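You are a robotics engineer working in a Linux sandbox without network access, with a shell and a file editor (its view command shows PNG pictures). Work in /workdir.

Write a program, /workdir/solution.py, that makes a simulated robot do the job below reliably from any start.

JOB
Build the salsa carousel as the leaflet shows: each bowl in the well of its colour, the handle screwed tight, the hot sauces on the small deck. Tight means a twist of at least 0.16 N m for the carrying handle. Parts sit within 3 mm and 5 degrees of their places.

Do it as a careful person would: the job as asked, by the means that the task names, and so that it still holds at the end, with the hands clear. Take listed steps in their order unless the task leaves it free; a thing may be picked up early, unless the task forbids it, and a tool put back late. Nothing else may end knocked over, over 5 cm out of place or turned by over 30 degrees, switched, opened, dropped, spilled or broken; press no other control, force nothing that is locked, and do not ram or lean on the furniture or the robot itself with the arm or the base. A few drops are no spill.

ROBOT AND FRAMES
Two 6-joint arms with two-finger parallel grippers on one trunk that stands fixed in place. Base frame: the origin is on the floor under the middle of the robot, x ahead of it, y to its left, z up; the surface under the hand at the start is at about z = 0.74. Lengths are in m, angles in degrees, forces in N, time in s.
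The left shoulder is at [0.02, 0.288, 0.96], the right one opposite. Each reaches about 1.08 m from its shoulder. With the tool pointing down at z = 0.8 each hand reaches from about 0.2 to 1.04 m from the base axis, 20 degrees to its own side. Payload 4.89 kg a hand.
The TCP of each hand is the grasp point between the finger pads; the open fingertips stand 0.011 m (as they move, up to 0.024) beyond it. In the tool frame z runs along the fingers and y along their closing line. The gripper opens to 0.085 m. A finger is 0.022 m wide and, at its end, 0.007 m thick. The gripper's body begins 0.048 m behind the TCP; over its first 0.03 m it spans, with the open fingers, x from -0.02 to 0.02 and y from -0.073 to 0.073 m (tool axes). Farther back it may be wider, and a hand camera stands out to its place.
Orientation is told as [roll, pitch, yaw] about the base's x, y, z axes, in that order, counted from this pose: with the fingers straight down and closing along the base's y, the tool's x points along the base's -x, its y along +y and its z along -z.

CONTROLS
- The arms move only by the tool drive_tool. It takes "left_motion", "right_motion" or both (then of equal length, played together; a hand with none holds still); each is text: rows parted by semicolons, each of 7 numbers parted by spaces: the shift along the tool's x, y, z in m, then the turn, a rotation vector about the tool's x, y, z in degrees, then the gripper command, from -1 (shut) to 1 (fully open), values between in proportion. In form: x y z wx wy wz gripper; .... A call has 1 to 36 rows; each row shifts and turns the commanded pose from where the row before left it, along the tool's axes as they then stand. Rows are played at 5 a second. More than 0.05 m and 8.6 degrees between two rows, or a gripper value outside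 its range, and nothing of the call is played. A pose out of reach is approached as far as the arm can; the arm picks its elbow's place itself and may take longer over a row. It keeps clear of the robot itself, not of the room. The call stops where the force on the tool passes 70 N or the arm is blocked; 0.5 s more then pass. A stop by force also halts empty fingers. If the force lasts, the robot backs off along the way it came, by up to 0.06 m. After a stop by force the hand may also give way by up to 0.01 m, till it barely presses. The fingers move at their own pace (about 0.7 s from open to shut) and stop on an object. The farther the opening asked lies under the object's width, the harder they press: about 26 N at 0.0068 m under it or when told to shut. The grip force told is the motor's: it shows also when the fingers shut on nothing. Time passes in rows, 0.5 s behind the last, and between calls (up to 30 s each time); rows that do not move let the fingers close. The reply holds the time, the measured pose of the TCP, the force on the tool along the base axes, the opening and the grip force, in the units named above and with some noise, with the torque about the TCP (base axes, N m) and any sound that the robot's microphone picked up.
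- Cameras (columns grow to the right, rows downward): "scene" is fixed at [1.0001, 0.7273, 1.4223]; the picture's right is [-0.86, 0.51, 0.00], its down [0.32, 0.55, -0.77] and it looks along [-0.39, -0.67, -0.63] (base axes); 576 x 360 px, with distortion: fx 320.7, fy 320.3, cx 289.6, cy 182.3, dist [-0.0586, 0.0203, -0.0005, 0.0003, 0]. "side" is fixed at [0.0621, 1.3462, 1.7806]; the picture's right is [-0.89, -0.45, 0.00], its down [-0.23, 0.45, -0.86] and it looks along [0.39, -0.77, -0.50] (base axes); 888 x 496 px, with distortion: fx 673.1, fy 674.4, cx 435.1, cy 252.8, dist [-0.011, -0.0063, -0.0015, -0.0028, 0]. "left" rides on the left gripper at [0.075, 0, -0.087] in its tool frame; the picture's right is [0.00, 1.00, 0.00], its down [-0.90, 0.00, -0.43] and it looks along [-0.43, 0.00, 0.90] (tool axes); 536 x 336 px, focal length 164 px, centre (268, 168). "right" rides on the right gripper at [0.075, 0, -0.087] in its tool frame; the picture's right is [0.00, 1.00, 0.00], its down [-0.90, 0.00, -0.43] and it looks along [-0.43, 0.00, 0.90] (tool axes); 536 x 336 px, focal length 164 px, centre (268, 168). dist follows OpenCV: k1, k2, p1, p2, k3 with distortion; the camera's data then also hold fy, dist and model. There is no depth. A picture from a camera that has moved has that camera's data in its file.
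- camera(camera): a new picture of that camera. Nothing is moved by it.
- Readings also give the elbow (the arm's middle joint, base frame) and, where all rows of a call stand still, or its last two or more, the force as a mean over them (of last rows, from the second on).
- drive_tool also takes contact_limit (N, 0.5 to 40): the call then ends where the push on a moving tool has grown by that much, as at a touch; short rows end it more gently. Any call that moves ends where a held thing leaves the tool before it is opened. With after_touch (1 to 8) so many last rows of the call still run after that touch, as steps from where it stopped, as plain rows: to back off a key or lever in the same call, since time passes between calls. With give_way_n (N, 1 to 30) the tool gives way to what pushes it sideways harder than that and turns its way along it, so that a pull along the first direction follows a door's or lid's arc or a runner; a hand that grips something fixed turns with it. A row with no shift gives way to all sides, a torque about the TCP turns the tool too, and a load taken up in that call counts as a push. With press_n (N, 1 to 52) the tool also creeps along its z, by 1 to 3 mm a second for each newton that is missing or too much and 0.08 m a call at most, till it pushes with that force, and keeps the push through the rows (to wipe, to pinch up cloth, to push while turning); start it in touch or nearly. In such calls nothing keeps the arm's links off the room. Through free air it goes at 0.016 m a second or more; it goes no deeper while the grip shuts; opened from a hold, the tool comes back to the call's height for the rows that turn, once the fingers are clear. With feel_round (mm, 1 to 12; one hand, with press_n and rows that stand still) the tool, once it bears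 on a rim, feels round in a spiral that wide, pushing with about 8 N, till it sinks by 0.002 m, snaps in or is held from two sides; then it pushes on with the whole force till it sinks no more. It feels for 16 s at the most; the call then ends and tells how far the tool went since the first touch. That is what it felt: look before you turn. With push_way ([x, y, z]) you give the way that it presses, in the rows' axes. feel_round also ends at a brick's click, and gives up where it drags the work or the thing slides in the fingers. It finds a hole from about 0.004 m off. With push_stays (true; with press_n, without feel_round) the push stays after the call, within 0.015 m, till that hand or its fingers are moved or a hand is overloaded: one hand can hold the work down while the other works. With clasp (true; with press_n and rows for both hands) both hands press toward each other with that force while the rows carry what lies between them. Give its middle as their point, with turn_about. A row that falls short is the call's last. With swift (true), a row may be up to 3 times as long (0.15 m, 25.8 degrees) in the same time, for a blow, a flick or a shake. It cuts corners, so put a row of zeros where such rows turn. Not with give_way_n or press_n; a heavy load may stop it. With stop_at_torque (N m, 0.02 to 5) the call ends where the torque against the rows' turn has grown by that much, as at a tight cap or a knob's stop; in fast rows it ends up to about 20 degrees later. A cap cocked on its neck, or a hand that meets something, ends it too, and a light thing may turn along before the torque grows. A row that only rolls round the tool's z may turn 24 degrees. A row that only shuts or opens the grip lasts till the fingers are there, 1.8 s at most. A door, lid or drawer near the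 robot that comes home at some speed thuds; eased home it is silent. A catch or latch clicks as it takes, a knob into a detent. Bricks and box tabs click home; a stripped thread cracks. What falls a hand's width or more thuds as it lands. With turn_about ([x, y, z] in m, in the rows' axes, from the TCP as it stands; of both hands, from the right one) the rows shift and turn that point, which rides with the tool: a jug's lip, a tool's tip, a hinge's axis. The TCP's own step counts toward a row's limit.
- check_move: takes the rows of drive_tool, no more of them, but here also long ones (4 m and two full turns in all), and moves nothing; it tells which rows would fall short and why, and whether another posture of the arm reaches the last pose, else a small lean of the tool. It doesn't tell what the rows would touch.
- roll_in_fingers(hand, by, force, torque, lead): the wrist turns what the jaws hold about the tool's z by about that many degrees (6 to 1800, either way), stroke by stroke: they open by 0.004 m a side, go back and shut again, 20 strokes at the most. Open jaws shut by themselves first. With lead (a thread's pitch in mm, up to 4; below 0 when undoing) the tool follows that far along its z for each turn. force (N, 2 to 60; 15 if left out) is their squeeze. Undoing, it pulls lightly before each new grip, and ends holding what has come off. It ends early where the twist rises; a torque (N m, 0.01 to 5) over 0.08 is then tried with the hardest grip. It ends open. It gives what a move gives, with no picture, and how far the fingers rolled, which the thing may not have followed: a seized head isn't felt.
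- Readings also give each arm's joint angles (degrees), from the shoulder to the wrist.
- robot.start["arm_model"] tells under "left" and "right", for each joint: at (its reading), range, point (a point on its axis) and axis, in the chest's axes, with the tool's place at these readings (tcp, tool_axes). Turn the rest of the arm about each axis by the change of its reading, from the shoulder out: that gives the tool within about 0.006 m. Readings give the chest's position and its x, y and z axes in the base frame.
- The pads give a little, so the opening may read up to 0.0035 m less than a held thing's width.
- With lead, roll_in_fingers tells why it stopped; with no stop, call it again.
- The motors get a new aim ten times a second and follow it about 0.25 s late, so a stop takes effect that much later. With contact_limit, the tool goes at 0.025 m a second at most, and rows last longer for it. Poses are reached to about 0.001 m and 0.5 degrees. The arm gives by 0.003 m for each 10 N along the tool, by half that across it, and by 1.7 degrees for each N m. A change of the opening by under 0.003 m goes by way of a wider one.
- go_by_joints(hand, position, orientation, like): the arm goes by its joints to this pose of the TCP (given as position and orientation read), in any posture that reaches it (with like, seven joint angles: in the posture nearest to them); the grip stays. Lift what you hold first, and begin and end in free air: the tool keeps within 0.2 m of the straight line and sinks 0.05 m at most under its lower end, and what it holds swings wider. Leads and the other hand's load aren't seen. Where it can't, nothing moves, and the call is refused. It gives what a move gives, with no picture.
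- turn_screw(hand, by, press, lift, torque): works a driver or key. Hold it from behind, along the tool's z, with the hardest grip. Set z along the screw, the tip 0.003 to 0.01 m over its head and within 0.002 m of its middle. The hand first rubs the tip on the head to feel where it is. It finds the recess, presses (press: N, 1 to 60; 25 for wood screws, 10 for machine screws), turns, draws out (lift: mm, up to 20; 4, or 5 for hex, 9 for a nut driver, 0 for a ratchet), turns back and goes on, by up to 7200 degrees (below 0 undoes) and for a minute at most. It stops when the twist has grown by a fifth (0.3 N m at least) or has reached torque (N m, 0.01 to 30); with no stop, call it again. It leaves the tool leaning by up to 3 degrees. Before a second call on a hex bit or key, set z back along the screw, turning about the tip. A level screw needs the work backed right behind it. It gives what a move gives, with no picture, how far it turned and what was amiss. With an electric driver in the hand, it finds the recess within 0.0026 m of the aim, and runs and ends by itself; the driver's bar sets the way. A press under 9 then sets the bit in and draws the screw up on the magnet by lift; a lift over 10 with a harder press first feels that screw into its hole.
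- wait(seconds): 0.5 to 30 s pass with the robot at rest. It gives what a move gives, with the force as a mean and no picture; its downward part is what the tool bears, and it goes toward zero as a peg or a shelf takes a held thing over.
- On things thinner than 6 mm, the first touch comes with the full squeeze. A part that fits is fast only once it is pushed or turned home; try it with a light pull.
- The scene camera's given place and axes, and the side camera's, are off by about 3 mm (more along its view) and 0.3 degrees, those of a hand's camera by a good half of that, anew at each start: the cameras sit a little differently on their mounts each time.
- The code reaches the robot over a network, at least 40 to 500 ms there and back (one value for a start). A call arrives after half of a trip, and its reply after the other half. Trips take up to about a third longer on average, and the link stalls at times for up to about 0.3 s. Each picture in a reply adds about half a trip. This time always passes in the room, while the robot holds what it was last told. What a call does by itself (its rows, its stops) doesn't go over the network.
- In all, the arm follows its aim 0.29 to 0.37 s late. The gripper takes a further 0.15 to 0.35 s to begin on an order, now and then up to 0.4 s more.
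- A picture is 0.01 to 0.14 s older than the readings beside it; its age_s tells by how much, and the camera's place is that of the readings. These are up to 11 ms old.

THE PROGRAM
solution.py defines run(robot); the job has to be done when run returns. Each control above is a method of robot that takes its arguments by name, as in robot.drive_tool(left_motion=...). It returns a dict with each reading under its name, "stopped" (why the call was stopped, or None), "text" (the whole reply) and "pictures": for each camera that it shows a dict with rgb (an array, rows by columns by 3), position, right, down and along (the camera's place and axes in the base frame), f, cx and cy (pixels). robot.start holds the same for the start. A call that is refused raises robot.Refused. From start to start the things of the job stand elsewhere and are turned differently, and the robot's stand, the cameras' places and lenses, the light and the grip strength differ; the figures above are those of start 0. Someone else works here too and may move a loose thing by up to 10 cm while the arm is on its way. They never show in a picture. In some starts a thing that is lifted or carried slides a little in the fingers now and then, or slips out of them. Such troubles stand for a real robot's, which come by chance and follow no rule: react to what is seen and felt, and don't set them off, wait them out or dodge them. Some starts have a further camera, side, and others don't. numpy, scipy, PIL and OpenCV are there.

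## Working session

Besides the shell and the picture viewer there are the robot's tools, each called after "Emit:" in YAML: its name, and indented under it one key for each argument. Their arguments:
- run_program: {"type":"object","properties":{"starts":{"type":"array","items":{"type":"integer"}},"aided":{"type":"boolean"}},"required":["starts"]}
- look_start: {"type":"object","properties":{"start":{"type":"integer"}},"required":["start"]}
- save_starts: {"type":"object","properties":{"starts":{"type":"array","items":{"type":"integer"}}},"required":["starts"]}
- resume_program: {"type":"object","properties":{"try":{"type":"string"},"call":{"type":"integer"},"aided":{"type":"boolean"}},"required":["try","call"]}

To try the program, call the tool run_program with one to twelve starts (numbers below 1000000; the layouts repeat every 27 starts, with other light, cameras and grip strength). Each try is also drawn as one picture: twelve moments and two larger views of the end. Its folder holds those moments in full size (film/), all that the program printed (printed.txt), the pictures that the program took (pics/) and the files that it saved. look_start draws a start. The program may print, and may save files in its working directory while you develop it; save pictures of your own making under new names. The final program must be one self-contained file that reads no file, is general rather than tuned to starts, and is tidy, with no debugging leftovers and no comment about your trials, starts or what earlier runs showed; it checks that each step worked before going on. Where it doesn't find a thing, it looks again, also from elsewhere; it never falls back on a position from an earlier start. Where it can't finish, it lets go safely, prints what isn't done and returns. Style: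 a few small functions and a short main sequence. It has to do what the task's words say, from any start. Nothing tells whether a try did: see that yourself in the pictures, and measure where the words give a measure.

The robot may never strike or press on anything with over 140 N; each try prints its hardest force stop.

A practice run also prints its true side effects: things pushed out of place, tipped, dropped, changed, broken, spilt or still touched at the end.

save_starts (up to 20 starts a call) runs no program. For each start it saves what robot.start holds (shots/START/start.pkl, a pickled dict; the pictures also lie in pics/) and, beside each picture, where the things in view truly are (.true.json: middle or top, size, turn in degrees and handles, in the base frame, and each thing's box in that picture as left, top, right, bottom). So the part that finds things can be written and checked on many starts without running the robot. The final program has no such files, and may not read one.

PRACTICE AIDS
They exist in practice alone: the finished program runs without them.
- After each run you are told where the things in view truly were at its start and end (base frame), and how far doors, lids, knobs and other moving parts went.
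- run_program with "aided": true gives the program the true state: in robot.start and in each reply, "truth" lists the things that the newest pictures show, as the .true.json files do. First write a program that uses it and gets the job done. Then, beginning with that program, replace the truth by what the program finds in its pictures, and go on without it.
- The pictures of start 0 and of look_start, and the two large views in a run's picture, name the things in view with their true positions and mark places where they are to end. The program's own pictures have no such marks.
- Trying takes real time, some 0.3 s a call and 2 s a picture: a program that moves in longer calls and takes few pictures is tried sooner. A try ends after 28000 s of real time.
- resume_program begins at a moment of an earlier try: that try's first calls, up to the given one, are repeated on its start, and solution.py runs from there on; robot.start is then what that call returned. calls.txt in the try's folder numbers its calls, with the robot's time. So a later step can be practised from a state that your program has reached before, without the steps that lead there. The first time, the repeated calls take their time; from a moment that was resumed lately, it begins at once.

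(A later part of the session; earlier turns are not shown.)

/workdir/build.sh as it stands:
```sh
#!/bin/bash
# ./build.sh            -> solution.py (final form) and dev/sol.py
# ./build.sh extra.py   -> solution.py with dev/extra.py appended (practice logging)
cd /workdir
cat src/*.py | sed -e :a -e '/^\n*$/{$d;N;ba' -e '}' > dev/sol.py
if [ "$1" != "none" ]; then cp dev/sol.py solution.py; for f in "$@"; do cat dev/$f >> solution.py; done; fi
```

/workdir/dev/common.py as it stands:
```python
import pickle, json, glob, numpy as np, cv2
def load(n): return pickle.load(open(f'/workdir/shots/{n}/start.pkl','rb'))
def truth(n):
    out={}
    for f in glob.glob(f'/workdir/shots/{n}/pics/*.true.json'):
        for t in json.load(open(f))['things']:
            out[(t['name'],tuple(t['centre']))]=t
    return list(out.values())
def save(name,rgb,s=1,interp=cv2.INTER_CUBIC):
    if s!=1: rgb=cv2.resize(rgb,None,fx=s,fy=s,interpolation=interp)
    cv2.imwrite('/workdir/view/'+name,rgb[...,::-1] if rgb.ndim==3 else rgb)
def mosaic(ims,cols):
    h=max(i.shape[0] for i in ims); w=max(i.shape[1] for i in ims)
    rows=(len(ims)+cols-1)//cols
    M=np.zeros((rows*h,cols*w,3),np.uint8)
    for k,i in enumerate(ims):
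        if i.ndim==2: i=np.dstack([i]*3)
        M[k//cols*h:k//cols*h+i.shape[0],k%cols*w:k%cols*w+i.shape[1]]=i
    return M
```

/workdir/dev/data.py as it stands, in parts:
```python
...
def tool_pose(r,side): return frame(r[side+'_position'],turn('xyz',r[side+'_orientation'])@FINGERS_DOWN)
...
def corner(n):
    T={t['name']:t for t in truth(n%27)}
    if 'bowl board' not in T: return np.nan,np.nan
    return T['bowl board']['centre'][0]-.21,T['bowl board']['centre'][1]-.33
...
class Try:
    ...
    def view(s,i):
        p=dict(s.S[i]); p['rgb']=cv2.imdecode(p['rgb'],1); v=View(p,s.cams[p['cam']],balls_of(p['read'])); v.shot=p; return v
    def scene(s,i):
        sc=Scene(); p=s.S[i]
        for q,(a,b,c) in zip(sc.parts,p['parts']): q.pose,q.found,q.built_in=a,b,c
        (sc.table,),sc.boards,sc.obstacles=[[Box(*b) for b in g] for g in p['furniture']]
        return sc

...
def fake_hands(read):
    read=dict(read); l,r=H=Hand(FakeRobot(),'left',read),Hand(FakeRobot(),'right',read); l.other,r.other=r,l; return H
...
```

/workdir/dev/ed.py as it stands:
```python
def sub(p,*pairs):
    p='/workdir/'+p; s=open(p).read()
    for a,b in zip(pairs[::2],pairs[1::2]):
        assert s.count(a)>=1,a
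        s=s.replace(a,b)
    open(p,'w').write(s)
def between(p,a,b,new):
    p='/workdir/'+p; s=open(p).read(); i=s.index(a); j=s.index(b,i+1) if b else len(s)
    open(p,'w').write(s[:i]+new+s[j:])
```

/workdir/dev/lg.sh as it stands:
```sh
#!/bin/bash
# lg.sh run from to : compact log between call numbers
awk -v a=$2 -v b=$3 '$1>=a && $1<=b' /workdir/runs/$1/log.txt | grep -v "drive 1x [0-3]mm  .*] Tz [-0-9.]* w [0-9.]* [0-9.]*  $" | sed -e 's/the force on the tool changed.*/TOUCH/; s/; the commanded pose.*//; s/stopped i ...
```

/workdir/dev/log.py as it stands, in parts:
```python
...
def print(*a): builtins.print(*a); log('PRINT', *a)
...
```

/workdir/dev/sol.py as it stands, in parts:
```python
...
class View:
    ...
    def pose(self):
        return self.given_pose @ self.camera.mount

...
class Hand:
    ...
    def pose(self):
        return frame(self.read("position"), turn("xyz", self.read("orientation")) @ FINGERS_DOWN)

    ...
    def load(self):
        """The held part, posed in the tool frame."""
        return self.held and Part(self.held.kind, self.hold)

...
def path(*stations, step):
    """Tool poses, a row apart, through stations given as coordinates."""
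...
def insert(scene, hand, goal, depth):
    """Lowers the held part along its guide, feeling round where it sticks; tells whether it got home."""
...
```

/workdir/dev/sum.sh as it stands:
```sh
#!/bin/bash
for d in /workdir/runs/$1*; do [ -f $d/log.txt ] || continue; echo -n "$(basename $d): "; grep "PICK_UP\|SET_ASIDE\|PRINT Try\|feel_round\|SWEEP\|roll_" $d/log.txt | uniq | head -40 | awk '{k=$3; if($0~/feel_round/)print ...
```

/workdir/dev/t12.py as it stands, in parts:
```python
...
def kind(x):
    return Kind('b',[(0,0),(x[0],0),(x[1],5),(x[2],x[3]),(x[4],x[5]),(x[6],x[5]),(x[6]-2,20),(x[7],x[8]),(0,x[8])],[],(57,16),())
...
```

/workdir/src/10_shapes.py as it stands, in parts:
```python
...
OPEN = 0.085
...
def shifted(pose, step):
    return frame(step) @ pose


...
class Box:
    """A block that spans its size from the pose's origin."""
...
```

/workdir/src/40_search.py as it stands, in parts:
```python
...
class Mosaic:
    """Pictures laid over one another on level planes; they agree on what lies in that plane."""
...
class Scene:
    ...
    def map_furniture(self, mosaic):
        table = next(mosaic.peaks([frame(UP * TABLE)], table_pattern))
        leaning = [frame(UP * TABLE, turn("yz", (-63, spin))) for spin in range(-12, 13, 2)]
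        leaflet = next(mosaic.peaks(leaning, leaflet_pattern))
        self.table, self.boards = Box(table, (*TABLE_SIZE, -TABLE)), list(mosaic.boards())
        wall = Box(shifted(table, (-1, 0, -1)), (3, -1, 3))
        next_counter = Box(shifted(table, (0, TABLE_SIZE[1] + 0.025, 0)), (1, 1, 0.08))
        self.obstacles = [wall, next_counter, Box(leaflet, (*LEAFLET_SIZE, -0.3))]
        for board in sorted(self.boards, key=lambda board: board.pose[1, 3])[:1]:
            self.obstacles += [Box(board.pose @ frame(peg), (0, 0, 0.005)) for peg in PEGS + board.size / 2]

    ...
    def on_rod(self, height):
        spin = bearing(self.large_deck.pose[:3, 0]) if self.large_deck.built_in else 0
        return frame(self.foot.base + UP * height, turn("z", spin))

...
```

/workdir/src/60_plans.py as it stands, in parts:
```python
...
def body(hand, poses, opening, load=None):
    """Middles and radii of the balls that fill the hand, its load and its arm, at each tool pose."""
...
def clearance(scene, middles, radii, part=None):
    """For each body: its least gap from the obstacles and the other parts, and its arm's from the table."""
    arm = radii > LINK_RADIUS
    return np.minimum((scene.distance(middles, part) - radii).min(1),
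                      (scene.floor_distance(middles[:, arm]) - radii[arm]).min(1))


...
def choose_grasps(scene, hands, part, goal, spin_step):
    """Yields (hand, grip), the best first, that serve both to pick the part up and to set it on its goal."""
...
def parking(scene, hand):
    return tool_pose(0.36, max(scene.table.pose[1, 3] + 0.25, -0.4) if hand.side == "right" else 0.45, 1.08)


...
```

View /workdir/view/a.png

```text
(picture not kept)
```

```bash
cd /workdir/dev && export OMP_NUM_THREADS=1 OPENBLAS_NUM_THREADS=1 && python3 -c "
from data import *
for n,front,back in ((0,(555,42.7),(562.7,39.3)),(1,(570,21),(577.3,18.3))):
    p=load(n)['pictures']['side']; cx,cy=corner(n)
    K=np.array([[p['f'],0,p['cx']],[0,p.get('fy',p['f']),p['cy']],[0,0,1]]); R=np.array([p['right'],p['down'],p['along']]).T; o=np.array(p['position'])
    ray=lambda q: R@np.append(cv2.undistortPoints(np.array([[q]],float),K,np.array(p.get('dist',[0]*5),float))[0,0],1)
    b=ray(back); B=o+b*(cy-0.01-o[1])/b[1]; f=ray(front); F=o+f*(B[0]-o[0])/f[0]
    print(n,(B-(cx,cy,0))*1000,(F-(cx,cy,0))*1000)
print(np.array([corner(n) for n in range(27)]).T)
"
```

```text
0 [ 160.36  -10.   1300.62] [ 160.36   69.16 1306.49]
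1 [ 174.33  -10.   1306.68] [ 174.33   48.59 1309.67]
[[ 0.5   0.4    nan  0.43  0.4   0.55  0.6   0.49   nan  0.5   0.5   0.45  0.54  0.6   0.5   0.44  0.4   0.49  0.45  0.5   0.45  0.45  0.45  0.55  0.5   0.6   0.5 ]
 [-0.73 -0.73   nan -0.65 -0.63 -0.68 -0.63 -0.56   nan -0.63 -0.63 -0.58 -0.58 -0.63 -0.58 -0.67 -0.63 -0.73 -0.63 -0.58 -0.63 -0.58 -0.58 -0.58 -0.58 -0.63 -0.73]]
```

```bash
cd /workdir && cat > /tmp/e2.py <<'E'
import sys; sys.path.insert(0,'/workdir/dev')
from ed import *
sub('src/40_search.py', '''        wall = Box(shifted(table, (-1, 0, -1)), (3, -1, 3))
''', '''        wall = Box(shifted(table, (-1, 0, -1)), (3, -1, 3))
        window = Box(shifted(table, (-1, 0, 0.53)), (1.17, 0.05, 1))
''', '[wall, next_counter,', '[wall, window, next_counter,')
sub('src/60_plans.py', 'scene.table.pose[1, 3] + 0.25', 'scene.table.pose[1, 3] + 0.31')
E
python3 /tmp/e2.py && ./build.sh log.py && cd dev && export OMP_NUM_THREADS=1 OPENBLAS_NUM_THREADS=1 && cat > t15.py <<'E'
from data import *
import os
# feasibility of every pick in the surveyed scenes, with and without the new obstacles; room of first_look
for d in sorted(glob.glob('/workdir/runs/01[456]*/shots.pkl')):
    r=d.split('/')[3]; T=Try(r)
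    i=next((i for i,s in enumerate(T.S) if s['parts'] and s['parts'][0][1]),None)
    if i is None: continue
    sc=T.scene(i); old=sc.obstacles; sc.map_furniture(Mosaic([T.view(k) for k in range(i)])); new=sc.obstacles
    H=fake_hands(T.S[0]['read']); h=H[1]; y=h.pose[1,3]
    P=np.array([h.pose,tool_pose(.7,y+.06,1.07),parking(sc,h)])
    print(r,int(r.split('start')[1])%27,sc.table.pose[:2,3],clearance(sc,*body(h,P,OPEN)),end=' ')
    for p in sc.parts[1:]:
        goal=sc.on_rod(.17); n=[]
        for sc.obstacles in (old,new): n.append(len(list(choose_grasps(sc,H,p,goal,15))))
        if n[1]<12 : print(p.kind.name,n,end='; ')
    print()
E
python3 t15.py
```

```text
Traceback (most recent call last):
  File "/workdir/dev/t15.py", line 10, in <module>
    P=np.array([h.pose,tool_pose(.7,y+.06,1.07),parking(sc,h)])
                       ~~~~~~~~~^^^^^^^^^^^^^^^
TypeError: tool_pose() takes 2 positional arguments but 3 were given
```

```bash
cd /workdir/dev && export OMP_NUM_THREADS=1 OPENBLAS_NUM_THREADS=1 && sed -i 's/h.pose,tool_pose(/h.pose,sol.tool_pose(/' t15.py && grep -c "window" ../solution.py && timeout 560 python3 t15.py
```

```text
2
014_start11 11 [ 0.45 -0.58] [0.   0.05 0.04] 
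014_start2 2 [ 0.55 -0.68] [0.02 0.05 0.08] 
014_start30 3 [ 0.45 -0.68] [-0.    0.04  0.08] carrying handle [0, 0]; 
014_start44 17 [ 0.5  -0.73] [0.02 0.03 0.11] spacer tube [0, 0]; 
015_start57 3 [ 0.45 -0.68] [0.07 0.11 0.08] carrying handle [0, 0]; 
015_start60 6 [ 0.6  -0.63] [0.06 0.11 0.05] 
015_start67 13 [ 0.6  -0.63] [0.04 0.08 0.05] bearing ring [7, 7]; 
015_start71 17 [ 0.5  -0.73] [0.02 0.04 0.11] spacer tube [2, 2]; 
015_start78 24 [ 0.5  -0.58] [0.01 0.06 0.04] hot sauce [24, 3]; 
015_start79 25 [ 0.6  -0.63] [0.01 0.06 0.05] 
016_start100 19 [ 0.5  -0.58] [0.   0.04 0.04] spacer tube [0, 0]; 
016_start102 21 [ 0.45 -0.58] [0.05 0.07 0.04] hot sauce [24, 8]; 
016_start82 1 [ 0.4  -0.74] [0.05 0.05 0.12] spacer tube [0, 0]; 
016_start83 2 [ 0.55 -0.68] [0.07 0.1  0.08] 
016_start84 3 [ 0.45 -0.68] [0.03 0.07 0.08] carrying handle [0, 0]; 
016_start86 5 [ 0.55 -0.68] [0.04 0.09 0.08] 
016_start89 8 [ 0.5  -0.73] [0.09 0.12 0.11] hot sauce [24, 7]; 
016_start90 9 [ 0.5  -0.64] [0.05 0.09 0.06] carrying handle [0, 0]; 
016_start93 12 [ 0.55 -0.58] [-0.    0.04  0.04] hot sauce [24, 3]; 
```

Emit:
run_program:
  starts: [108,109,112,115,118,122,123,126,130]
  aided: true

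```text
start 108: the program ran to its end; ended at 1211 s after 593 calls; force stops 0; side effects: none; picture: runs/017_start108/film.png
truly, at the start (base frame, m): carousel foot middle [0.748, -0.1, 0.823], turned -90.0 degrees; bearing ring middle [0.561, -0.336, 0.755], turned -41.0 degrees; large deck middle [0.766, 0.277, 0.768], turned -82.0 degrees; spacer tube middle [0.676, -0.316, 0.775], turned 37.0 degrees; small deck middle [0.777, -0.265, 0.767], turned -7.0 degrees; red salsa bowl middle [0.916, -0.501, 0.758], turned -15.0 degrees; green salsa bowl middle [0.72, -0.567, 0.763], turned 126.0 degrees; yellow salsa bowl middle [0.618, -0.003, 0.758], turned 168.0 degrees; blue salsa bowl middle [0.56, -0.533, 0.768], turned 173.0 degrees; hot sauce bottle middle [0.588, 0.307, 0.798], turned 94.0 degrees; hot sauce bottle middle [0.789, 0.023, 0.788], turned -73.0 degrees; hot sauce bottle middle [0.588, -0.103, 0.788], turned -30.0 degrees; carrying handle middle [0.594, -0.22, 0.788], turned 154.0 degrees; bowl board middle [0.713, -0.4, 0.75], turned -90.0 degrees; deck board middle [0.698, 0.207, 0.745], turned -85.0 degrees
truly, at the end (base frame, m): carousel foot middle [0.748, -0.1, 0.823], turned -90.0 degrees; bearing ring middle [0.748, -0.101, 0.769], turned -87.0 degrees; large deck middle [0.748, -0.1, 0.792], turned -120.0 degrees; spacer tube middle [0.749, -0.1, 0.835], turned 22.0 degrees; small deck middle [0.749, -0.1, 0.877], turned 0.0 degrees; red salsa bowl middle [0.728, -0.026, 0.8], turned -30.0 degrees; green salsa bowl middle [0.672, -0.119, 0.8], turned 179.0 degrees; yellow salsa bowl middle [0.768, -0.176, 0.8], turned -162.0 degrees; blue salsa bowl middle [0.824, -0.081, 0.8], turned -96.0 degrees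; hot sauce bottle middle [0.712, -0.08, 0.913], turned -12.0 degrees; hot sauce bottle middle [0.785, -0.079, 0.913], turned 46.0 degrees; hot sauce bottle middle [0.749, -0.144, 0.913], turned 61.0 degrees; carrying handle middle [0.748, -0.1, 0.944], turned 155.0 degrees
The carousel is built.
END calls 593 pics 137 real 2044 cpu 82 MB 341

start 109: the program ran to its end; ended at 1276 s after 730 calls; force stops 0; side effects: none; picture: runs/017_start109/film.png
truly, at the start (base frame, m): carousel foot middle [0.638, -0.108, 0.823], turned -89.0 degrees; bearing ring middle [0.862, -0.517, 0.745], turned -39.0 degrees; large deck middle [0.654, 0.286, 0.768], turned -112.0 degrees; spacer tube middle [0.415, -0.531, 0.751], turned 87.0 degrees; small deck middle [0.685, -0.297, 0.767], turned -146.0 degrees; red salsa bowl middle [0.716, -0.489, 0.768], turned -54.0 degrees; green salsa bowl middle [0.516, -0.384, 0.768], turned -5.0 degrees; yellow salsa bowl middle [0.49, -0.205, 0.758], turned 45.0 degrees; blue salsa bowl middle [0.585, -0.599, 0.758], turned -177.0 degrees; hot sauce bottle middle [0.485, -0.075, 0.788], turned -47.0 degrees; hot sauce bottle middle [0.475, 0.23, 0.798], turned 25.0 degrees; hot sauce bottle middle [0.732, 0.017, 0.788], turned -114.0 degrees; carrying handle middle [0.504, -0.281, 0.798], turned 175.0 degrees; deck board middle [0.613, 0.19, 0.745], turned -90.0 degrees; bowl board middle [0.613, -0.4, 0.75], turned -90.0 degrees
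truly, at the end (base frame, m): carousel foot middle [0.638, -0.108, 0.823], turned -89.0 degrees; bearing ring middle [0.637, -0.108, 0.769], turned -23.0 degrees; large deck middle [0.637, -0.108, 0.792], turned -105.0 degrees; spacer tube middle [0.51, -0.503, 0.761], turned 90.0 degrees; small deck middle [0.685, -0.297, 0.767], turned -146.0 degrees; red salsa bowl middle [0.598, -0.041, 0.8], turned -54.0 degrees; green salsa bowl middle [0.57, -0.148, 0.8], turned 25.0 degrees; yellow salsa bowl middle [0.676, -0.176, 0.8], turned 60.0 degrees; blue salsa bowl middle [0.705, -0.069, 0.8], turned -103.0 degrees; hot sauce bottle middle [0.485, -0.075, 0.788], turned -47.0 degrees; hot sauce bottle middle [0.475, 0.23, 0.798], turned 25.0 degrees; hot sauce bottle middle [0.732, 0.017, 0.788], turned -114.0 degrees; carrying handle middle [0.504, -0.281, 0.798], turned 175.0 degrees; bowl board middle [0.613, -0.4, 0.75], turned -90.0 degrees; folded blue t-shirt middle [0.643, 0.598, 0.771], turned -89.0 degrees
Stopped, as all tries with the spacer tube have failed. Not done: the spacer tube on the rod; the small deck on the rod; the handle screwed tight; the hot sauce in the first well; the hot sauce in the second well; the hot sauce in the third well; a last look; the blue bowl in the blue well; the yellow bowl in the yellow well; the green bowl in the green well; the red bowl in the red well.
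END calls 730 pics 156 real 1938 cpu 79 MB 342

start 112: the program ran to its end; ended at 1106 s after 601 calls; force stops 0; side effects: none; picture: runs/017_start112/film.png
truly, at the start (base frame, m): carousel foot middle [0.648, 0.0, 0.823], turned -90.0 degrees; bearing ring middle [0.703, -0.496, 0.745], turned -151.0 degrees; large deck middle [0.694, 0.352, 0.768], turned -97.0 degrees; spacer tube middle [0.43, -0.413, 0.765], turned 141.0 degrees; small deck middle [0.638, -0.211, 0.767], turned -177.0 degrees; red salsa bowl middle [0.517, -0.104, 0.758], turned -7.0 degrees; green salsa bowl middle [0.512, -0.267, 0.768], turned 156.0 degrees; yellow salsa bowl middle [0.444, 0.098, 0.758], turned 26.0 degrees; blue salsa bowl middle [0.722, -0.385, 0.768], turned 56.0 degrees; hot sauce bottle middle [0.443, 0.404, 0.798], turned -162.0 degrees; hot sauce bottle middle [0.597, 0.165, 0.798], turned 74.0 degrees; hot sauce bottle middle [0.764, 0.055, 0.788], turned -40.0 degrees; carrying handle middle [0.582, -0.474, 0.788], turned -77.0 degrees; bowl board middle [0.613, -0.3, 0.75], turned -90.0 degrees; deck board middle [0.599, 0.285, 0.745], turned -91.0 degrees
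truly, at the end (base frame, m): carousel foot middle [0.648, 0.0, 0.823], turned -90.0 degrees; bearing ring middle [0.648, 0.001, 0.769], turned -107.0 degrees; large deck middle [0.648, 0.0, 0.792], turned -105.0 degrees; spacer tube middle [0.647, 0.0, 0.835], turned -128.0 degrees; small deck middle [0.648, 0.001, 0.877], turned -106.0 degrees; red salsa bowl middle [0.609, 0.067, 0.8], turned 23.0 degrees; green salsa bowl middle [0.582, -0.04, 0.8], turned 141.0 degrees; yellow salsa bowl middle [0.688, -0.068, 0.8], turned 27.0 degrees; blue salsa bowl middle [0.715, 0.038, 0.8], turned 104.0 degrees; hot sauce bottle middle [0.678, 0.029, 0.913], turned -117.0 degrees; hot sauce bottle middle [0.658, -0.04, 0.913], turned -82.0 degrees; hot sauce bottle middle [0.608, 0.012, 0.913], turned 18.0 degrees; carrying handle middle [0.648, 0.0, 0.943], turned -42.0 degrees; bowl board middle [0.613, -0.3, 0.75], turned -90.0 degrees; deck board middle [0.599, 0.285, 0.745], turned -91.0 degrees
Trying again: the yellow bowl or a thing near it isn't where it was.
The carousel is built.
END calls 601 pics 137 real 1880 cpu 86 MB 343

start 115: the program ran to its end; ended at 2121 s after 1267 calls; force stops 0; side effects: none; picture: runs/017_start115/film.png
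truly, at the start (base frame, m): carousel foot middle [0.708, 0.044, 0.823], turned 112.0 degrees; bearing ring middle [0.95, -0.308, 0.745], turned -102.0 degrees; large deck middle [0.727, 0.292, 0.768], turned 170.0 degrees; spacer tube middle [0.753, -0.432, 0.765], turned 156.0 degrees; small deck middle [0.778, -0.16, 0.767], turned -89.0 degrees; red salsa bowl middle [0.517, -0.218, 0.764], turned 102.0 degrees; green salsa bowl middle [0.691, -0.447, 0.758], turned -9.0 degrees; yellow salsa bowl middle [0.557, -0.347, 0.768], turned 88.0 degrees; blue salsa bowl middle [0.513, -0.109, 0.764], turned 125.0 degrees; hot sauce bottle middle [0.608, 0.465, 0.798], turned 43.0 degrees; hot sauce bottle middle [0.547, 0.099, 0.788], turned 45.0 degrees; hot sauce bottle middle [0.504, 0.259, 0.788], turned -21.0 degrees; carrying handle middle [0.592, -0.439, 0.788], turned -168.0 degrees; deck board middle [0.698, 0.333, 0.745], turned -94.0 degrees; bowl board middle [0.699, -0.232, 0.75], turned -89.0 degrees
truly, at the end (base frame, m): carousel foot middle [0.708, 0.044, 0.823], turned 112.0 degrees; large deck middle [0.708, 0.044, 0.792], turned 165.0 degrees; spacer tube middle [0.707, 0.044, 0.835], turned -160.0 degrees; small deck middle [0.707, 0.044, 0.877], turned -76.0 degrees; red salsa bowl middle [0.776, 0.082, 0.8], turned 145.0 degrees; green salsa bowl middle [0.669, 0.111, 0.8], turned 21.0 degrees; yellow salsa bowl middle [0.64, 0.005, 0.8], turned 148.0 degrees; hot sauce bottle middle [0.615, 0.434, 0.798], turned 45.0 degrees; hot sauce bottle middle [0.666, 0.034, 0.913], turned 59.0 degrees; hot sauce bottle middle [0.719, 0.085, 0.913], turned 69.0 degrees; carrying handle middle [0.708, 0.044, 0.944], turned -106.0 degrees
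Stopped, as all tries with the hot sauce have failed. Not done: the hot sauce in the third well; a last look; the blue bowl in the blue well; the yellow bowl in the yellow well; the green bowl in the green well; the red bowl in the red well; the hot sauce in the first well; the hot sauce in the second well.
END calls 1267 pics 278 real 3422 cpu 129 MB 355

start 118: the program ran to its end; ended at 1076 s after 517 calls; force stops 0; side effects: none; picture: runs/017_start118/film.png
truly, at the start (base frame, m): carousel foot middle [0.71, -0.002, 0.823], turned -89.0 degrees; bearing ring middle [0.606, -0.364, 0.755], turned 33.0 degrees; large deck middle [0.756, 0.307, 0.768], turned 3.0 degrees; spacer tube middle [0.854, -0.099, 0.765], turned -49.0 degrees; small deck middle [0.793, -0.23, 0.767], turned -90.0 degrees; red salsa bowl middle [0.666, -0.229, 0.768], turned -97.0 degrees; green salsa bowl middle [0.769, -0.473, 0.758], turned -2.0 degrees; yellow salsa bowl middle [0.542, -0.107, 0.758], turned -83.0 degrees; blue salsa bowl middle [0.54, -0.009, 0.758], turned -19.0 degrees; hot sauce bottle middle [0.606, 0.282, 0.798], turned 122.0 degrees; hot sauce bottle middle [0.637, 0.149, 0.788], turned -125.0 degrees; hot sauce bottle middle [0.573, 0.106, 0.754], turned 7.0 degrees; carrying handle middle [0.904, -0.339, 0.788], turned -160.0 degrees; deck board middle [0.706, 0.305, 0.745], turned -87.0 degrees; bowl board middle [0.713, -0.3, 0.75], turned -90.0 degrees; carousel leaflet middle [1.004, 0.05, 0.873], turned -89.0 degrees
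truly, at the end (base frame, m): carousel foot middle [0.71, -0.002, 0.823], turned -89.0 degrees; bearing ring middle [0.71, -0.001, 0.769], turned 94.0 degrees; large deck middle [0.711, -0.002, 0.792], turned 0.0 degrees; spacer tube middle [0.711, -0.003, 0.835], turned -49.0 degrees; small deck middle [0.71, -0.002, 0.877], turned -120.0 degrees; red salsa bowl middle [0.655, -0.057, 0.8], turned -97.0 degrees; green salsa bowl middle [0.766, -0.058, 0.8], turned 58.0 degrees; yellow salsa bowl middle [0.765, 0.053, 0.8], turned -38.0 degrees; blue salsa bowl middle [0.655, 0.052, 0.8], turned -19.0 degrees; hot sauce bottle middle [0.674, 0.019, 0.913], turned 32.0 degrees; hot sauce bottle middle [0.748, 0.02, 0.913], turned -5.0 degrees; hot sauce bottle middle [0.71, -0.045, 0.913], turned 162.0 degrees; carrying handle middle [0.71, -0.002, 0.943], turned -160.0 degrees
The carousel is built.
END calls 517 pics 123 real 1823 cpu 71 MB 340

start 122: the program ran to its end; ended at 1335 s after 626 calls; force stops 0; side effects: none; picture: runs/017_start122/film.png
truly, at the start (base frame, m): carousel foot middle [0.739, 0.038, 0.823], turned 180.0 degrees; bearing ring middle [0.936, -0.411, 0.745], turned 10.0 degrees; large deck middle [0.756, 0.419, 0.768], turned 98.0 degrees; spacer tube middle [0.523, -0.317, 0.765], turned -67.0 degrees; small deck middle [0.798, -0.151, 0.767], turned 110.0 degrees; red salsa bowl middle [0.735, -0.291, 0.768], turned -26.0 degrees; green salsa bowl middle [0.599, -0.44, 0.758], turned -49.0 degrees; yellow salsa bowl middle [0.562, 0.1, 0.758], turned -95.0 degrees; blue salsa bowl middle [0.775, -0.435, 0.758], turned -69.0 degrees; hot sauce bottle middle [0.549, 0.413, 0.798], turned -102.0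 degrees; hot sauce bottle middle [0.737, 0.265, 0.798], turned 102.0 degrees; hot sauce bottle middle [0.737, 0.161, 0.788], turned 83.0 degrees; carrying handle middle [0.615, -0.234, 0.798], turned -28.0 degrees; bowl board middle [0.713, -0.25, 0.75], turned -90.0 degrees; deck board middle [0.713, 0.34, 0.745], turned -90.0 degrees
truly, at the end (base frame, m): carousel foot middle [0.739, 0.038, 0.823], turned 180.0 degrees; bearing ring middle [0.739, 0.038, 0.769], turned 45.0 degrees; large deck middle [0.739, 0.038, 0.792], turned 60.0 degrees; spacer tube middle [0.739, 0.038, 0.835], turned -6.0 degrees; small deck middle [0.739, 0.038, 0.877], turned 180.0 degrees; red salsa bowl middle [0.76, -0.037, 0.8], turned 5.0 degrees; green salsa bowl middle [0.814, 0.058, 0.8], turned 156.0 degrees; yellow salsa bowl middle [0.719, 0.114, 0.8], turned -139.0 degrees; blue salsa bowl middle [0.664, 0.017, 0.8], turned -5.0 degrees; hot sauce bottle middle [0.738, 0.081, 0.913], turned -14.0 degrees; hot sauce bottle middle [0.702, 0.018, 0.913], turned 113.0 degrees; hot sauce bottle middle [0.776, 0.018, 0.913], turned -166.0 degrees; carrying handle middle [0.739, 0.038, 0.943], turned 32.0 degrees
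Trying again: the green bowl or a thing near it isn't where it was.
The carousel is built.
END calls 626 pics 148 real 2155 cpu 91 MB 340

start 123: the program ran to its end; ended at 1300 s after 673 calls; force stops 0; side effects: none; picture: runs/017_start123/film.png
truly, at the start (base frame, m): carousel foot middle [0.698, -0.05, 0.823], turned -90.0 degrees; bearing ring middle [0.953, -0.416, 0.745], turned -80.0 degrees; large deck middle [0.705, 0.286, 0.768], turned 170.0 degrees; spacer tube middle [0.795, -0.329, 0.775], turned -9.0 degrees; small deck middle [0.716, -0.225, 0.767], turned -92.0 degrees; red salsa bowl middle [0.486, -0.497, 0.765], turned -172.0 degrees; green salsa bowl middle [0.546, -0.207, 0.768], turned -64.0 degrees; yellow salsa bowl middle [0.557, 0.057, 0.758], turned -95.0 degrees; blue salsa bowl middle [0.465, -0.362, 0.763], turned 139.0 degrees; hot sauce bottle middle [0.488, 0.403, 0.788], turned 65.0 degrees; hot sauce bottle middle [0.773, 0.071, 0.788], turned -152.0 degrees; hot sauce bottle middle [0.584, -0.077, 0.788], turned 47.0 degrees; carrying handle middle [0.621, -0.533, 0.788], turned -136.0 degrees; deck board middle [0.663, 0.24, 0.745], turned -90.0 degrees; bowl board middle [0.654, -0.34, 0.75], turned -91.0 degrees; carousel leaflet middle [0.956, -0.054, 0.873], turned -92.0 degrees
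truly, at the end (base frame, m): carousel foot middle [0.697, -0.05, 0.823], turned -93.0 degrees; bearing ring middle [0.697, -0.05, 0.769], turned -112.0 degrees; large deck middle [0.697, -0.05, 0.792], turned 162.0 degrees; spacer tube middle [0.697, -0.049, 0.835], turned -23.0 degrees; small deck middle [0.697, -0.05, 0.877], turned -80.0 degrees; red salsa bowl middle [0.766, -0.014, 0.8], turned -141.0 degrees; green salsa bowl middle [0.661, 0.019, 0.8], turned -80.0 degrees; yellow salsa bowl middle [0.628, -0.086, 0.8], turned -98.0 degrees; blue salsa bowl middle [0.733, -0.118, 0.8], turned 70.0 degrees; hot sauce bottle middle [0.656, -0.057, 0.913], turned -29.0 degrees; hot sauce bottle middle [0.725, -0.083, 0.913], turned -100.0 degrees; hot sauce bottle middle [0.712, -0.009, 0.913], turned -77.0 degrees; carrying handle middle [0.697, -0.05, 0.944], turned -97.0 degrees; bowl board middle [0.654, -0.34, 0.75], turned -91.0 degrees
Trying again: the bearing ring slipped out of the fingers.
Trying again: the small deck did not go into its place.
The carousel is built.
END calls 673 pics 159 real 2100 cpu 89 MB 363

start 126: the program ran to its end; ended at 607 s after 413 calls; force stops 0; side effects: salsa bowl yellow broken; picture: runs/017_start126/film.png
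truly, at the start (base frame, m): carousel foot middle [0.689, 0.017, 0.823], turned -91.0 degrees; bearing ring middle [0.587, -0.272, 0.755], turned -50.0 degrees; large deck middle [0.7, 0.277, 0.768], turned -165.0 degrees; spacer tube middle [0.623, -0.178, 0.775], turned -148.0 degrees; small deck middle [0.741, -0.184, 0.767], turned 65.0 degrees; red salsa bowl middle [0.544, -0.01, 0.758], turned 152.0 degrees; green salsa bowl middle [0.653, -0.483, 0.758], turned 60.0 degrees; yellow salsa bowl middle [0.471, -0.264, 0.763], turned -73.0 degrees; blue salsa bowl middle [0.779, -0.324, 0.768], turned -168.0 degrees; hot sauce bottle middle [0.472, 0.042, 0.755], turned 166.0 degrees; hot sauce bottle middle [0.534, 0.101, 0.754], turned 19.0 degrees; hot sauce bottle middle [0.528, -0.101, 0.788], turned 132.0 degrees; carrying handle middle [0.578, -0.51, 0.788], turned -20.0 degrees; deck board middle [0.663, 0.29, 0.745], turned -90.0 degrees; bowl board middle [0.659, -0.302, 0.75], turned -91.0 degrees
truly, at the end (base frame, m): carousel foot middle [0.689, 0.017, 0.823], turned -91.0 degrees; bearing ring middle [0.688, 0.018, 0.769], turned -50.0 degrees; large deck middle [0.689, 0.017, 0.792], turned -166.0 degrees; spacer tube middle [0.623, -0.178, 0.775], turned -148.0 degrees; small deck middle [0.741, -0.184, 0.767], turned 65.0 degrees; red salsa bowl middle [0.589, -0.274, 0.768], turned 149.0 degrees; green salsa bowl middle [0.653, -0.483, 0.758], turned 60.0 degrees; yellow salsa bowl middle [7.798, 9.354, -59.982], turned -45.0 degrees; blue salsa bowl middle [0.756, -0.023, 0.8], turned -142.0 degrees; hot sauce bottle middle [0.472, 0.042, 0.755], turned 166.0 degrees; hot sauce bottle middle [0.534, 0.101, 0.754], turned 19.0 degrees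; hot sauce bottle middle [0.528, -0.101, 0.788], turned 132.0 degrees; carrying handle middle [0.578, -0.51, 0.788], turned -20.0 degrees; bowl board middle [0.659, -0.302, 0.75], turned -91.0 degrees
Trying again: the blue bowl or a thing near it isn't where it was.
Trying again: the yellow bowl slipped out of the fingers.
Stopped, as the yellow bowl is nowhere to be seen. Not done: the yellow bowl in the yellow well; the green bowl in the green well; the red bowl in the red well; the spacer tube on the rod; the small deck on the rod; the handle screwed tight; the hot sauce in the first well; the hot sauce in the second well; the hot sauce in the third well; a last look; the blue bowl in the blue well.
END calls 413 pics 114 real 1021 cpu 92 MB 345

start 130: the program ran to its end; ended at 1128 s after 518 calls; force stops 0; side effects: none; picture: runs/017_start130/film.png
truly, at the start (base frame, m): carousel foot middle [0.698, 0.05, 0.823], turned -90.0 degrees; bearing ring middle [0.836, -0.324, 0.754], turned 57.0 degrees; large deck middle [0.74, 0.417, 0.768], turned 179.0 degrees; spacer tube middle [0.804, -0.423, 0.765], turned -30.0 degrees; small deck middle [0.743, -0.18, 0.767], turned -90.0 degrees; red salsa bowl middle [0.529, -0.035, 0.758], turned 75.0 degrees; green salsa bowl middle [0.551, -0.394, 0.768], turned 92.0 degrees; yellow salsa bowl middle [0.621, -0.11, 0.768], turned -131.0 degrees; blue salsa bowl middle [0.483, -0.306, 0.765], turned -59.0 degrees; hot sauce bottle middle [0.57, 0.431, 0.798], turned -171.0 degrees; hot sauce bottle middle [0.523, 0.193, 0.788], turned 2.0 degrees; hot sauce bottle middle [0.611, 0.179, 0.788], turned -54.0 degrees; carrying handle middle [0.71, -0.336, 0.798], turned 89.0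 degrees; bowl board middle [0.663, -0.25, 0.75], turned -90.0 degrees; deck board middle [0.663, 0.34, 0.745], turned -90.0 degrees
truly, at the end (base frame, m): carousel foot middle [0.698, 0.05, 0.823], turned -90.0 degrees; bearing ring middle [0.698, 0.049, 0.769], turned 72.0 degrees; large deck middle [0.698, 0.05, 0.792], turned 165.0 degrees; small deck middle [0.699, 0.05, 0.877], turned -78.0 degrees; red salsa bowl middle [0.765, 0.089, 0.8], turned 75.0 degrees; green salsa bowl middle [0.661, 0.118, 0.8], turned 167.0 degrees; yellow salsa bowl middle [0.631, 0.011, 0.8], turned -132.0 degrees; blue salsa bowl middle [0.737, -0.018, 0.8], turned -145.0 degrees; hot sauce bottle middle [0.711, 0.092, 0.913], turned -97.0 degrees; hot sauce bottle middle [0.727, 0.018, 0.913], turned -47.0 degrees; hot sauce bottle middle [0.657, 0.041, 0.913], turned 4.0 degrees; carrying handle middle [0.698, 0.05, 0.944], turned 167.0 degrees
The carousel is built.
END calls 518 pics 124 real 1858 cpu 78 MB 342
```

```bash
cd /workdir && dev/sum.sh 017 | cut -c1-330; grep -n "PRINT Try" runs/017_start12[36]/log.txt; a=$(grep "yellow bowl slipped" runs/017_start126/log.txt | awk '{print $1}'); W=200 dev/lg.sh 017_start126 $((a-14)) $a "picture\|LOCATE"; a=$(grep "ring slipped" runs/017_start123/log.txt | awk '{print $1}'); W=200 dev/lg.sh 017_start123 $((a-5)) $((a+20)) "picture\|LOCATE\|w 0.08"
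```

```text
017_start108:  SW 81:bea aside 115:sma aside 147:hot 179:lar 216:blu 253:yel 286:gre 318:red 350:spa 384:sma 415:car@@@ 473:hot 502:hot 537:hot
017_start109:  SW 84:bea 118:lar 153:blu 189:yel 224:gre 256:red 286:spa aside 290:spa 323:spa aside 327:spa 357:spa aside 361:spa 393:spa aside 397:spa 431:spa aside 435:spa 471:spa aside 475:spa 506:spa aside 510:spa 541:spa aside 545:spa 579:spa aside 583:spa 617:spa aside 621:spa 652:spa aside 656:spa
017_start112:  SW 84:bea aside 123:hot 155:lar~ 197:blu 229:yel !236 254:yel 288:gre 319:red 351:spa 386:sma 420:car@@@ 473:hot 508:hot 543:hot
017_start115:  SW 81:bea 114:lar 148:blu 179:yel 210:gre 241:red 275:spa 309:sma 340:car@@@ 390:hot 418:hot 452:hot aside aside 488:hot 521:hot aside aside 560:hot 595:hot aside aside 629:hot 659:hot aside aside 696:hot 727:hot aside aside 760:hot 795:hot aside aside 830:hot 862:hot
017_start118:  SW 81:bea 114:lar 149:blu 181:yel 214:gre 245:red 276:spa 313:sma 345:car@@@ 398:hot 429:hot 460:hot
017_start122:  SW 81:bea aside 113:hot 145:lar 178:blu 209:yel 240:yel 271:gre !278 288:gre 318:gre~ 351:red 383:spa 421:sma 453:car@@@ 511:hot 540:hot 569:hot
017_start123:  SW 84:bea !94 110:bea aside 142:sma !207 aside aside 246:hot 279:lar 314:blu 345:yel 375:gre 407:red 437:spa 469:sma~ 503:car@@@ 554:hot 584:hot 614:hot
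017_start126:  SW 84:bea aside 116:red 148:lar 183:blu !190 206:blu 239:yel !251 SW SW
017_start130:  SW 84:bea 122:lar 156:blu 188:yel 219:gre 251:red 283:spa~ 319:sma~ 353:car@@@ 407:hot 434:hot 464:hot
runs/017_start123/log.txt:92:  94   159 PRINT Trying again: the bearing ring slipped out of the fingers.
runs/017_start123/log.txt:224: 207   338 PRINT Trying again: the small deck did not go into its place.
runs/017_start126/log.txt:219: 190   294 PRINT Trying again: the blue bowl or a thing near it isn't where it was.
runs/017_start126/log.txt:295: 251   388 PRINT Trying again: the yellow bowl slipped out of the fingers.
 237 364 r drive 4x 80mm [752.8 -23.1 942.3] [ 0.8 -15.5 -0.9] F [ 0.3 -0.5 -0.2] Tz 0.0 w 0.0742 0.0 
 238 364 TRUE new place blue salsa bowl [0.756, -0.023, 0.8] tilt 0
 239 364 fit large deck [688.6 16.5 774. ] lean 0.0 TRUE err [-0.4 -0.5 -0. ] tilt 0 moved [ 0.1 0.1 -0. ] sup 0.73 2 views
 239 364 fit blue bowl [755.4 -23. 781.9] lean 0.0 TRUE err [-0.6 -0. 0.1] tilt 0 moved [-0.3 0.4 0. ] sup 0.60 2 views
 239 364 fit blue bowl [756.7 -23.1 782.5] lean 2.2 TRUE err [-0. 0. 0.6] tilt 0 moved [1. 0.3 0.6] sup 0.60 2 views
 239 364 PICK_UP yellow bowl
 239 364 APPROACH yellow bowl
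 241 370 l drive 16x 549mm [ 360.4 449.2 1081.5] [ 0.2 0.1 -0.1] F [-1.4 0.8 0. ] Tz 0.0 w 0.0854 0.2 
 243 372 r drive 10x 373mm [ 467.4 -263.4 946. ] [-4.7 -1.4 14. ] F [-0.9 -0.8 0.3] Tz -0.01 w 0.0851 0.0 
 244 372 fit yellow bowl [ 476.3 -264.1 745.4] lean 17.0 TRUE err [-0. 0.3 -0.2] tilt 17 moved [ 0.1 -0. 0. ] sup 0.76 1 views
 245 378 r drive 26x 128mm cl4 [ 467.6 -263.2 817.2] [-5.1 -1.1 12.5] F [0.1 0.8 0. ] Tz 0.03 w 0.0732 0.0 
 246 378 fit yellow bowl [ 475.7 -263.9 745.4] lean 17.0 TRUE err [-0.6 0.3 -0.2] tilt 17 moved [-0.6 0.2 0. ] sup 0.68 1 views
 247 380 r drive 2x 1mm [ 467.5 -263.2 817.2] [-5. -1.6 13.9] F [0.3 0.4 0.2] Tz 0.0 w 0.0732 0.1 
 248 382 r drive 7x 35mm cl4 [ 466.6 -263.1 783.1] [-4.7 -1.1 14.2] F [ 0.7 -0.2 0. ] Tz -0.01 w 0.0732 0.1 
 250 386 r drive 5x 20mm [ 466.2 -263. 803.2] [-4.7 -1.1 14.2] F [ 0.4 -0.4 -0.7] Tz 0.03 w 0.0574 19.7 
 251 388 r drive 9x 165mm [ 466.1 -263. 919.8] [-4.8 -1.2 14.2] F [0.2 0.2 0.1] Tz -0.01 w 0.0002 14.5 9: the held thing left the tool
 251 388 PRINT Trying again: the yellow bowl slipped out of the fingers.
 251 388 RECOVER
 89 150 fit bearing ring [ 952.9 -415.6 740. ] lean 0.0 TRUE err [-0.1 0.4 -0. ] tilt 0 moved [ 0.1 -0.3 -0. ] sup 0.81 1 views
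 91 153 r drive 7x 35mm cl4 [ 947.2 -414.8 765.7] [ 0. -34.8 0.1] F [-0.5 -0.1 0.3] Tz 0.02 w 0.0665 0.0 
 93 157 r drive 5x 20mm [ 948.1 -415.5 785.5] [ 0. -34.8 0.1] F [0.5 0.2 0.2] Tz 0.02 w 0.0489 34.9 
 94 159 r drive 9x 165mm [ 948. -415.7 898.3] [ 0.1 -34.7 0. ] F [-0.2 -0.5 -1.1] Tz 0.03 w 0.0 28.0 8: the held thing left the tool
 94 159 PRINT Trying again: the bearing ring slipped out of the fingers.
 94 159 RECOVER
 97 163 r drive 3x 51mm [ 947.5 -415. 951.5] [ 0. -34.8 0.1] F [-0.9 0.5 0.3] Tz 0.0 w 0.0 28.7 
 98 165 INSPECT right
 101 167 TRUE new place bearing ring [0.944, -0.376, 0.745] tilt 0
 110 182 search bearing ring [ 944.3 -375.3 740. ] lean 0.0 TRUE err [ 0.3 0.7 -0. ] tilt 0
 110 182 PICK_UP bearing ring
 110 182 APPROACH bearing ring
 113 188 fit bearing ring [ 943.9 -375.2 740. ] lean 0.0 TRUE err [-0.1 0.8 -0. ] tilt 0 moved [-0.4 0.1 -0. ] sup 0.83 1 views
 114 195 r drive 29x 144mm cl4 [ 938.7 -377.3 800.7] [ 0. -34.8 15. ] F [ 0.5 0.4 -0.6] Tz -0.03 w 0.0661 0.1 
```

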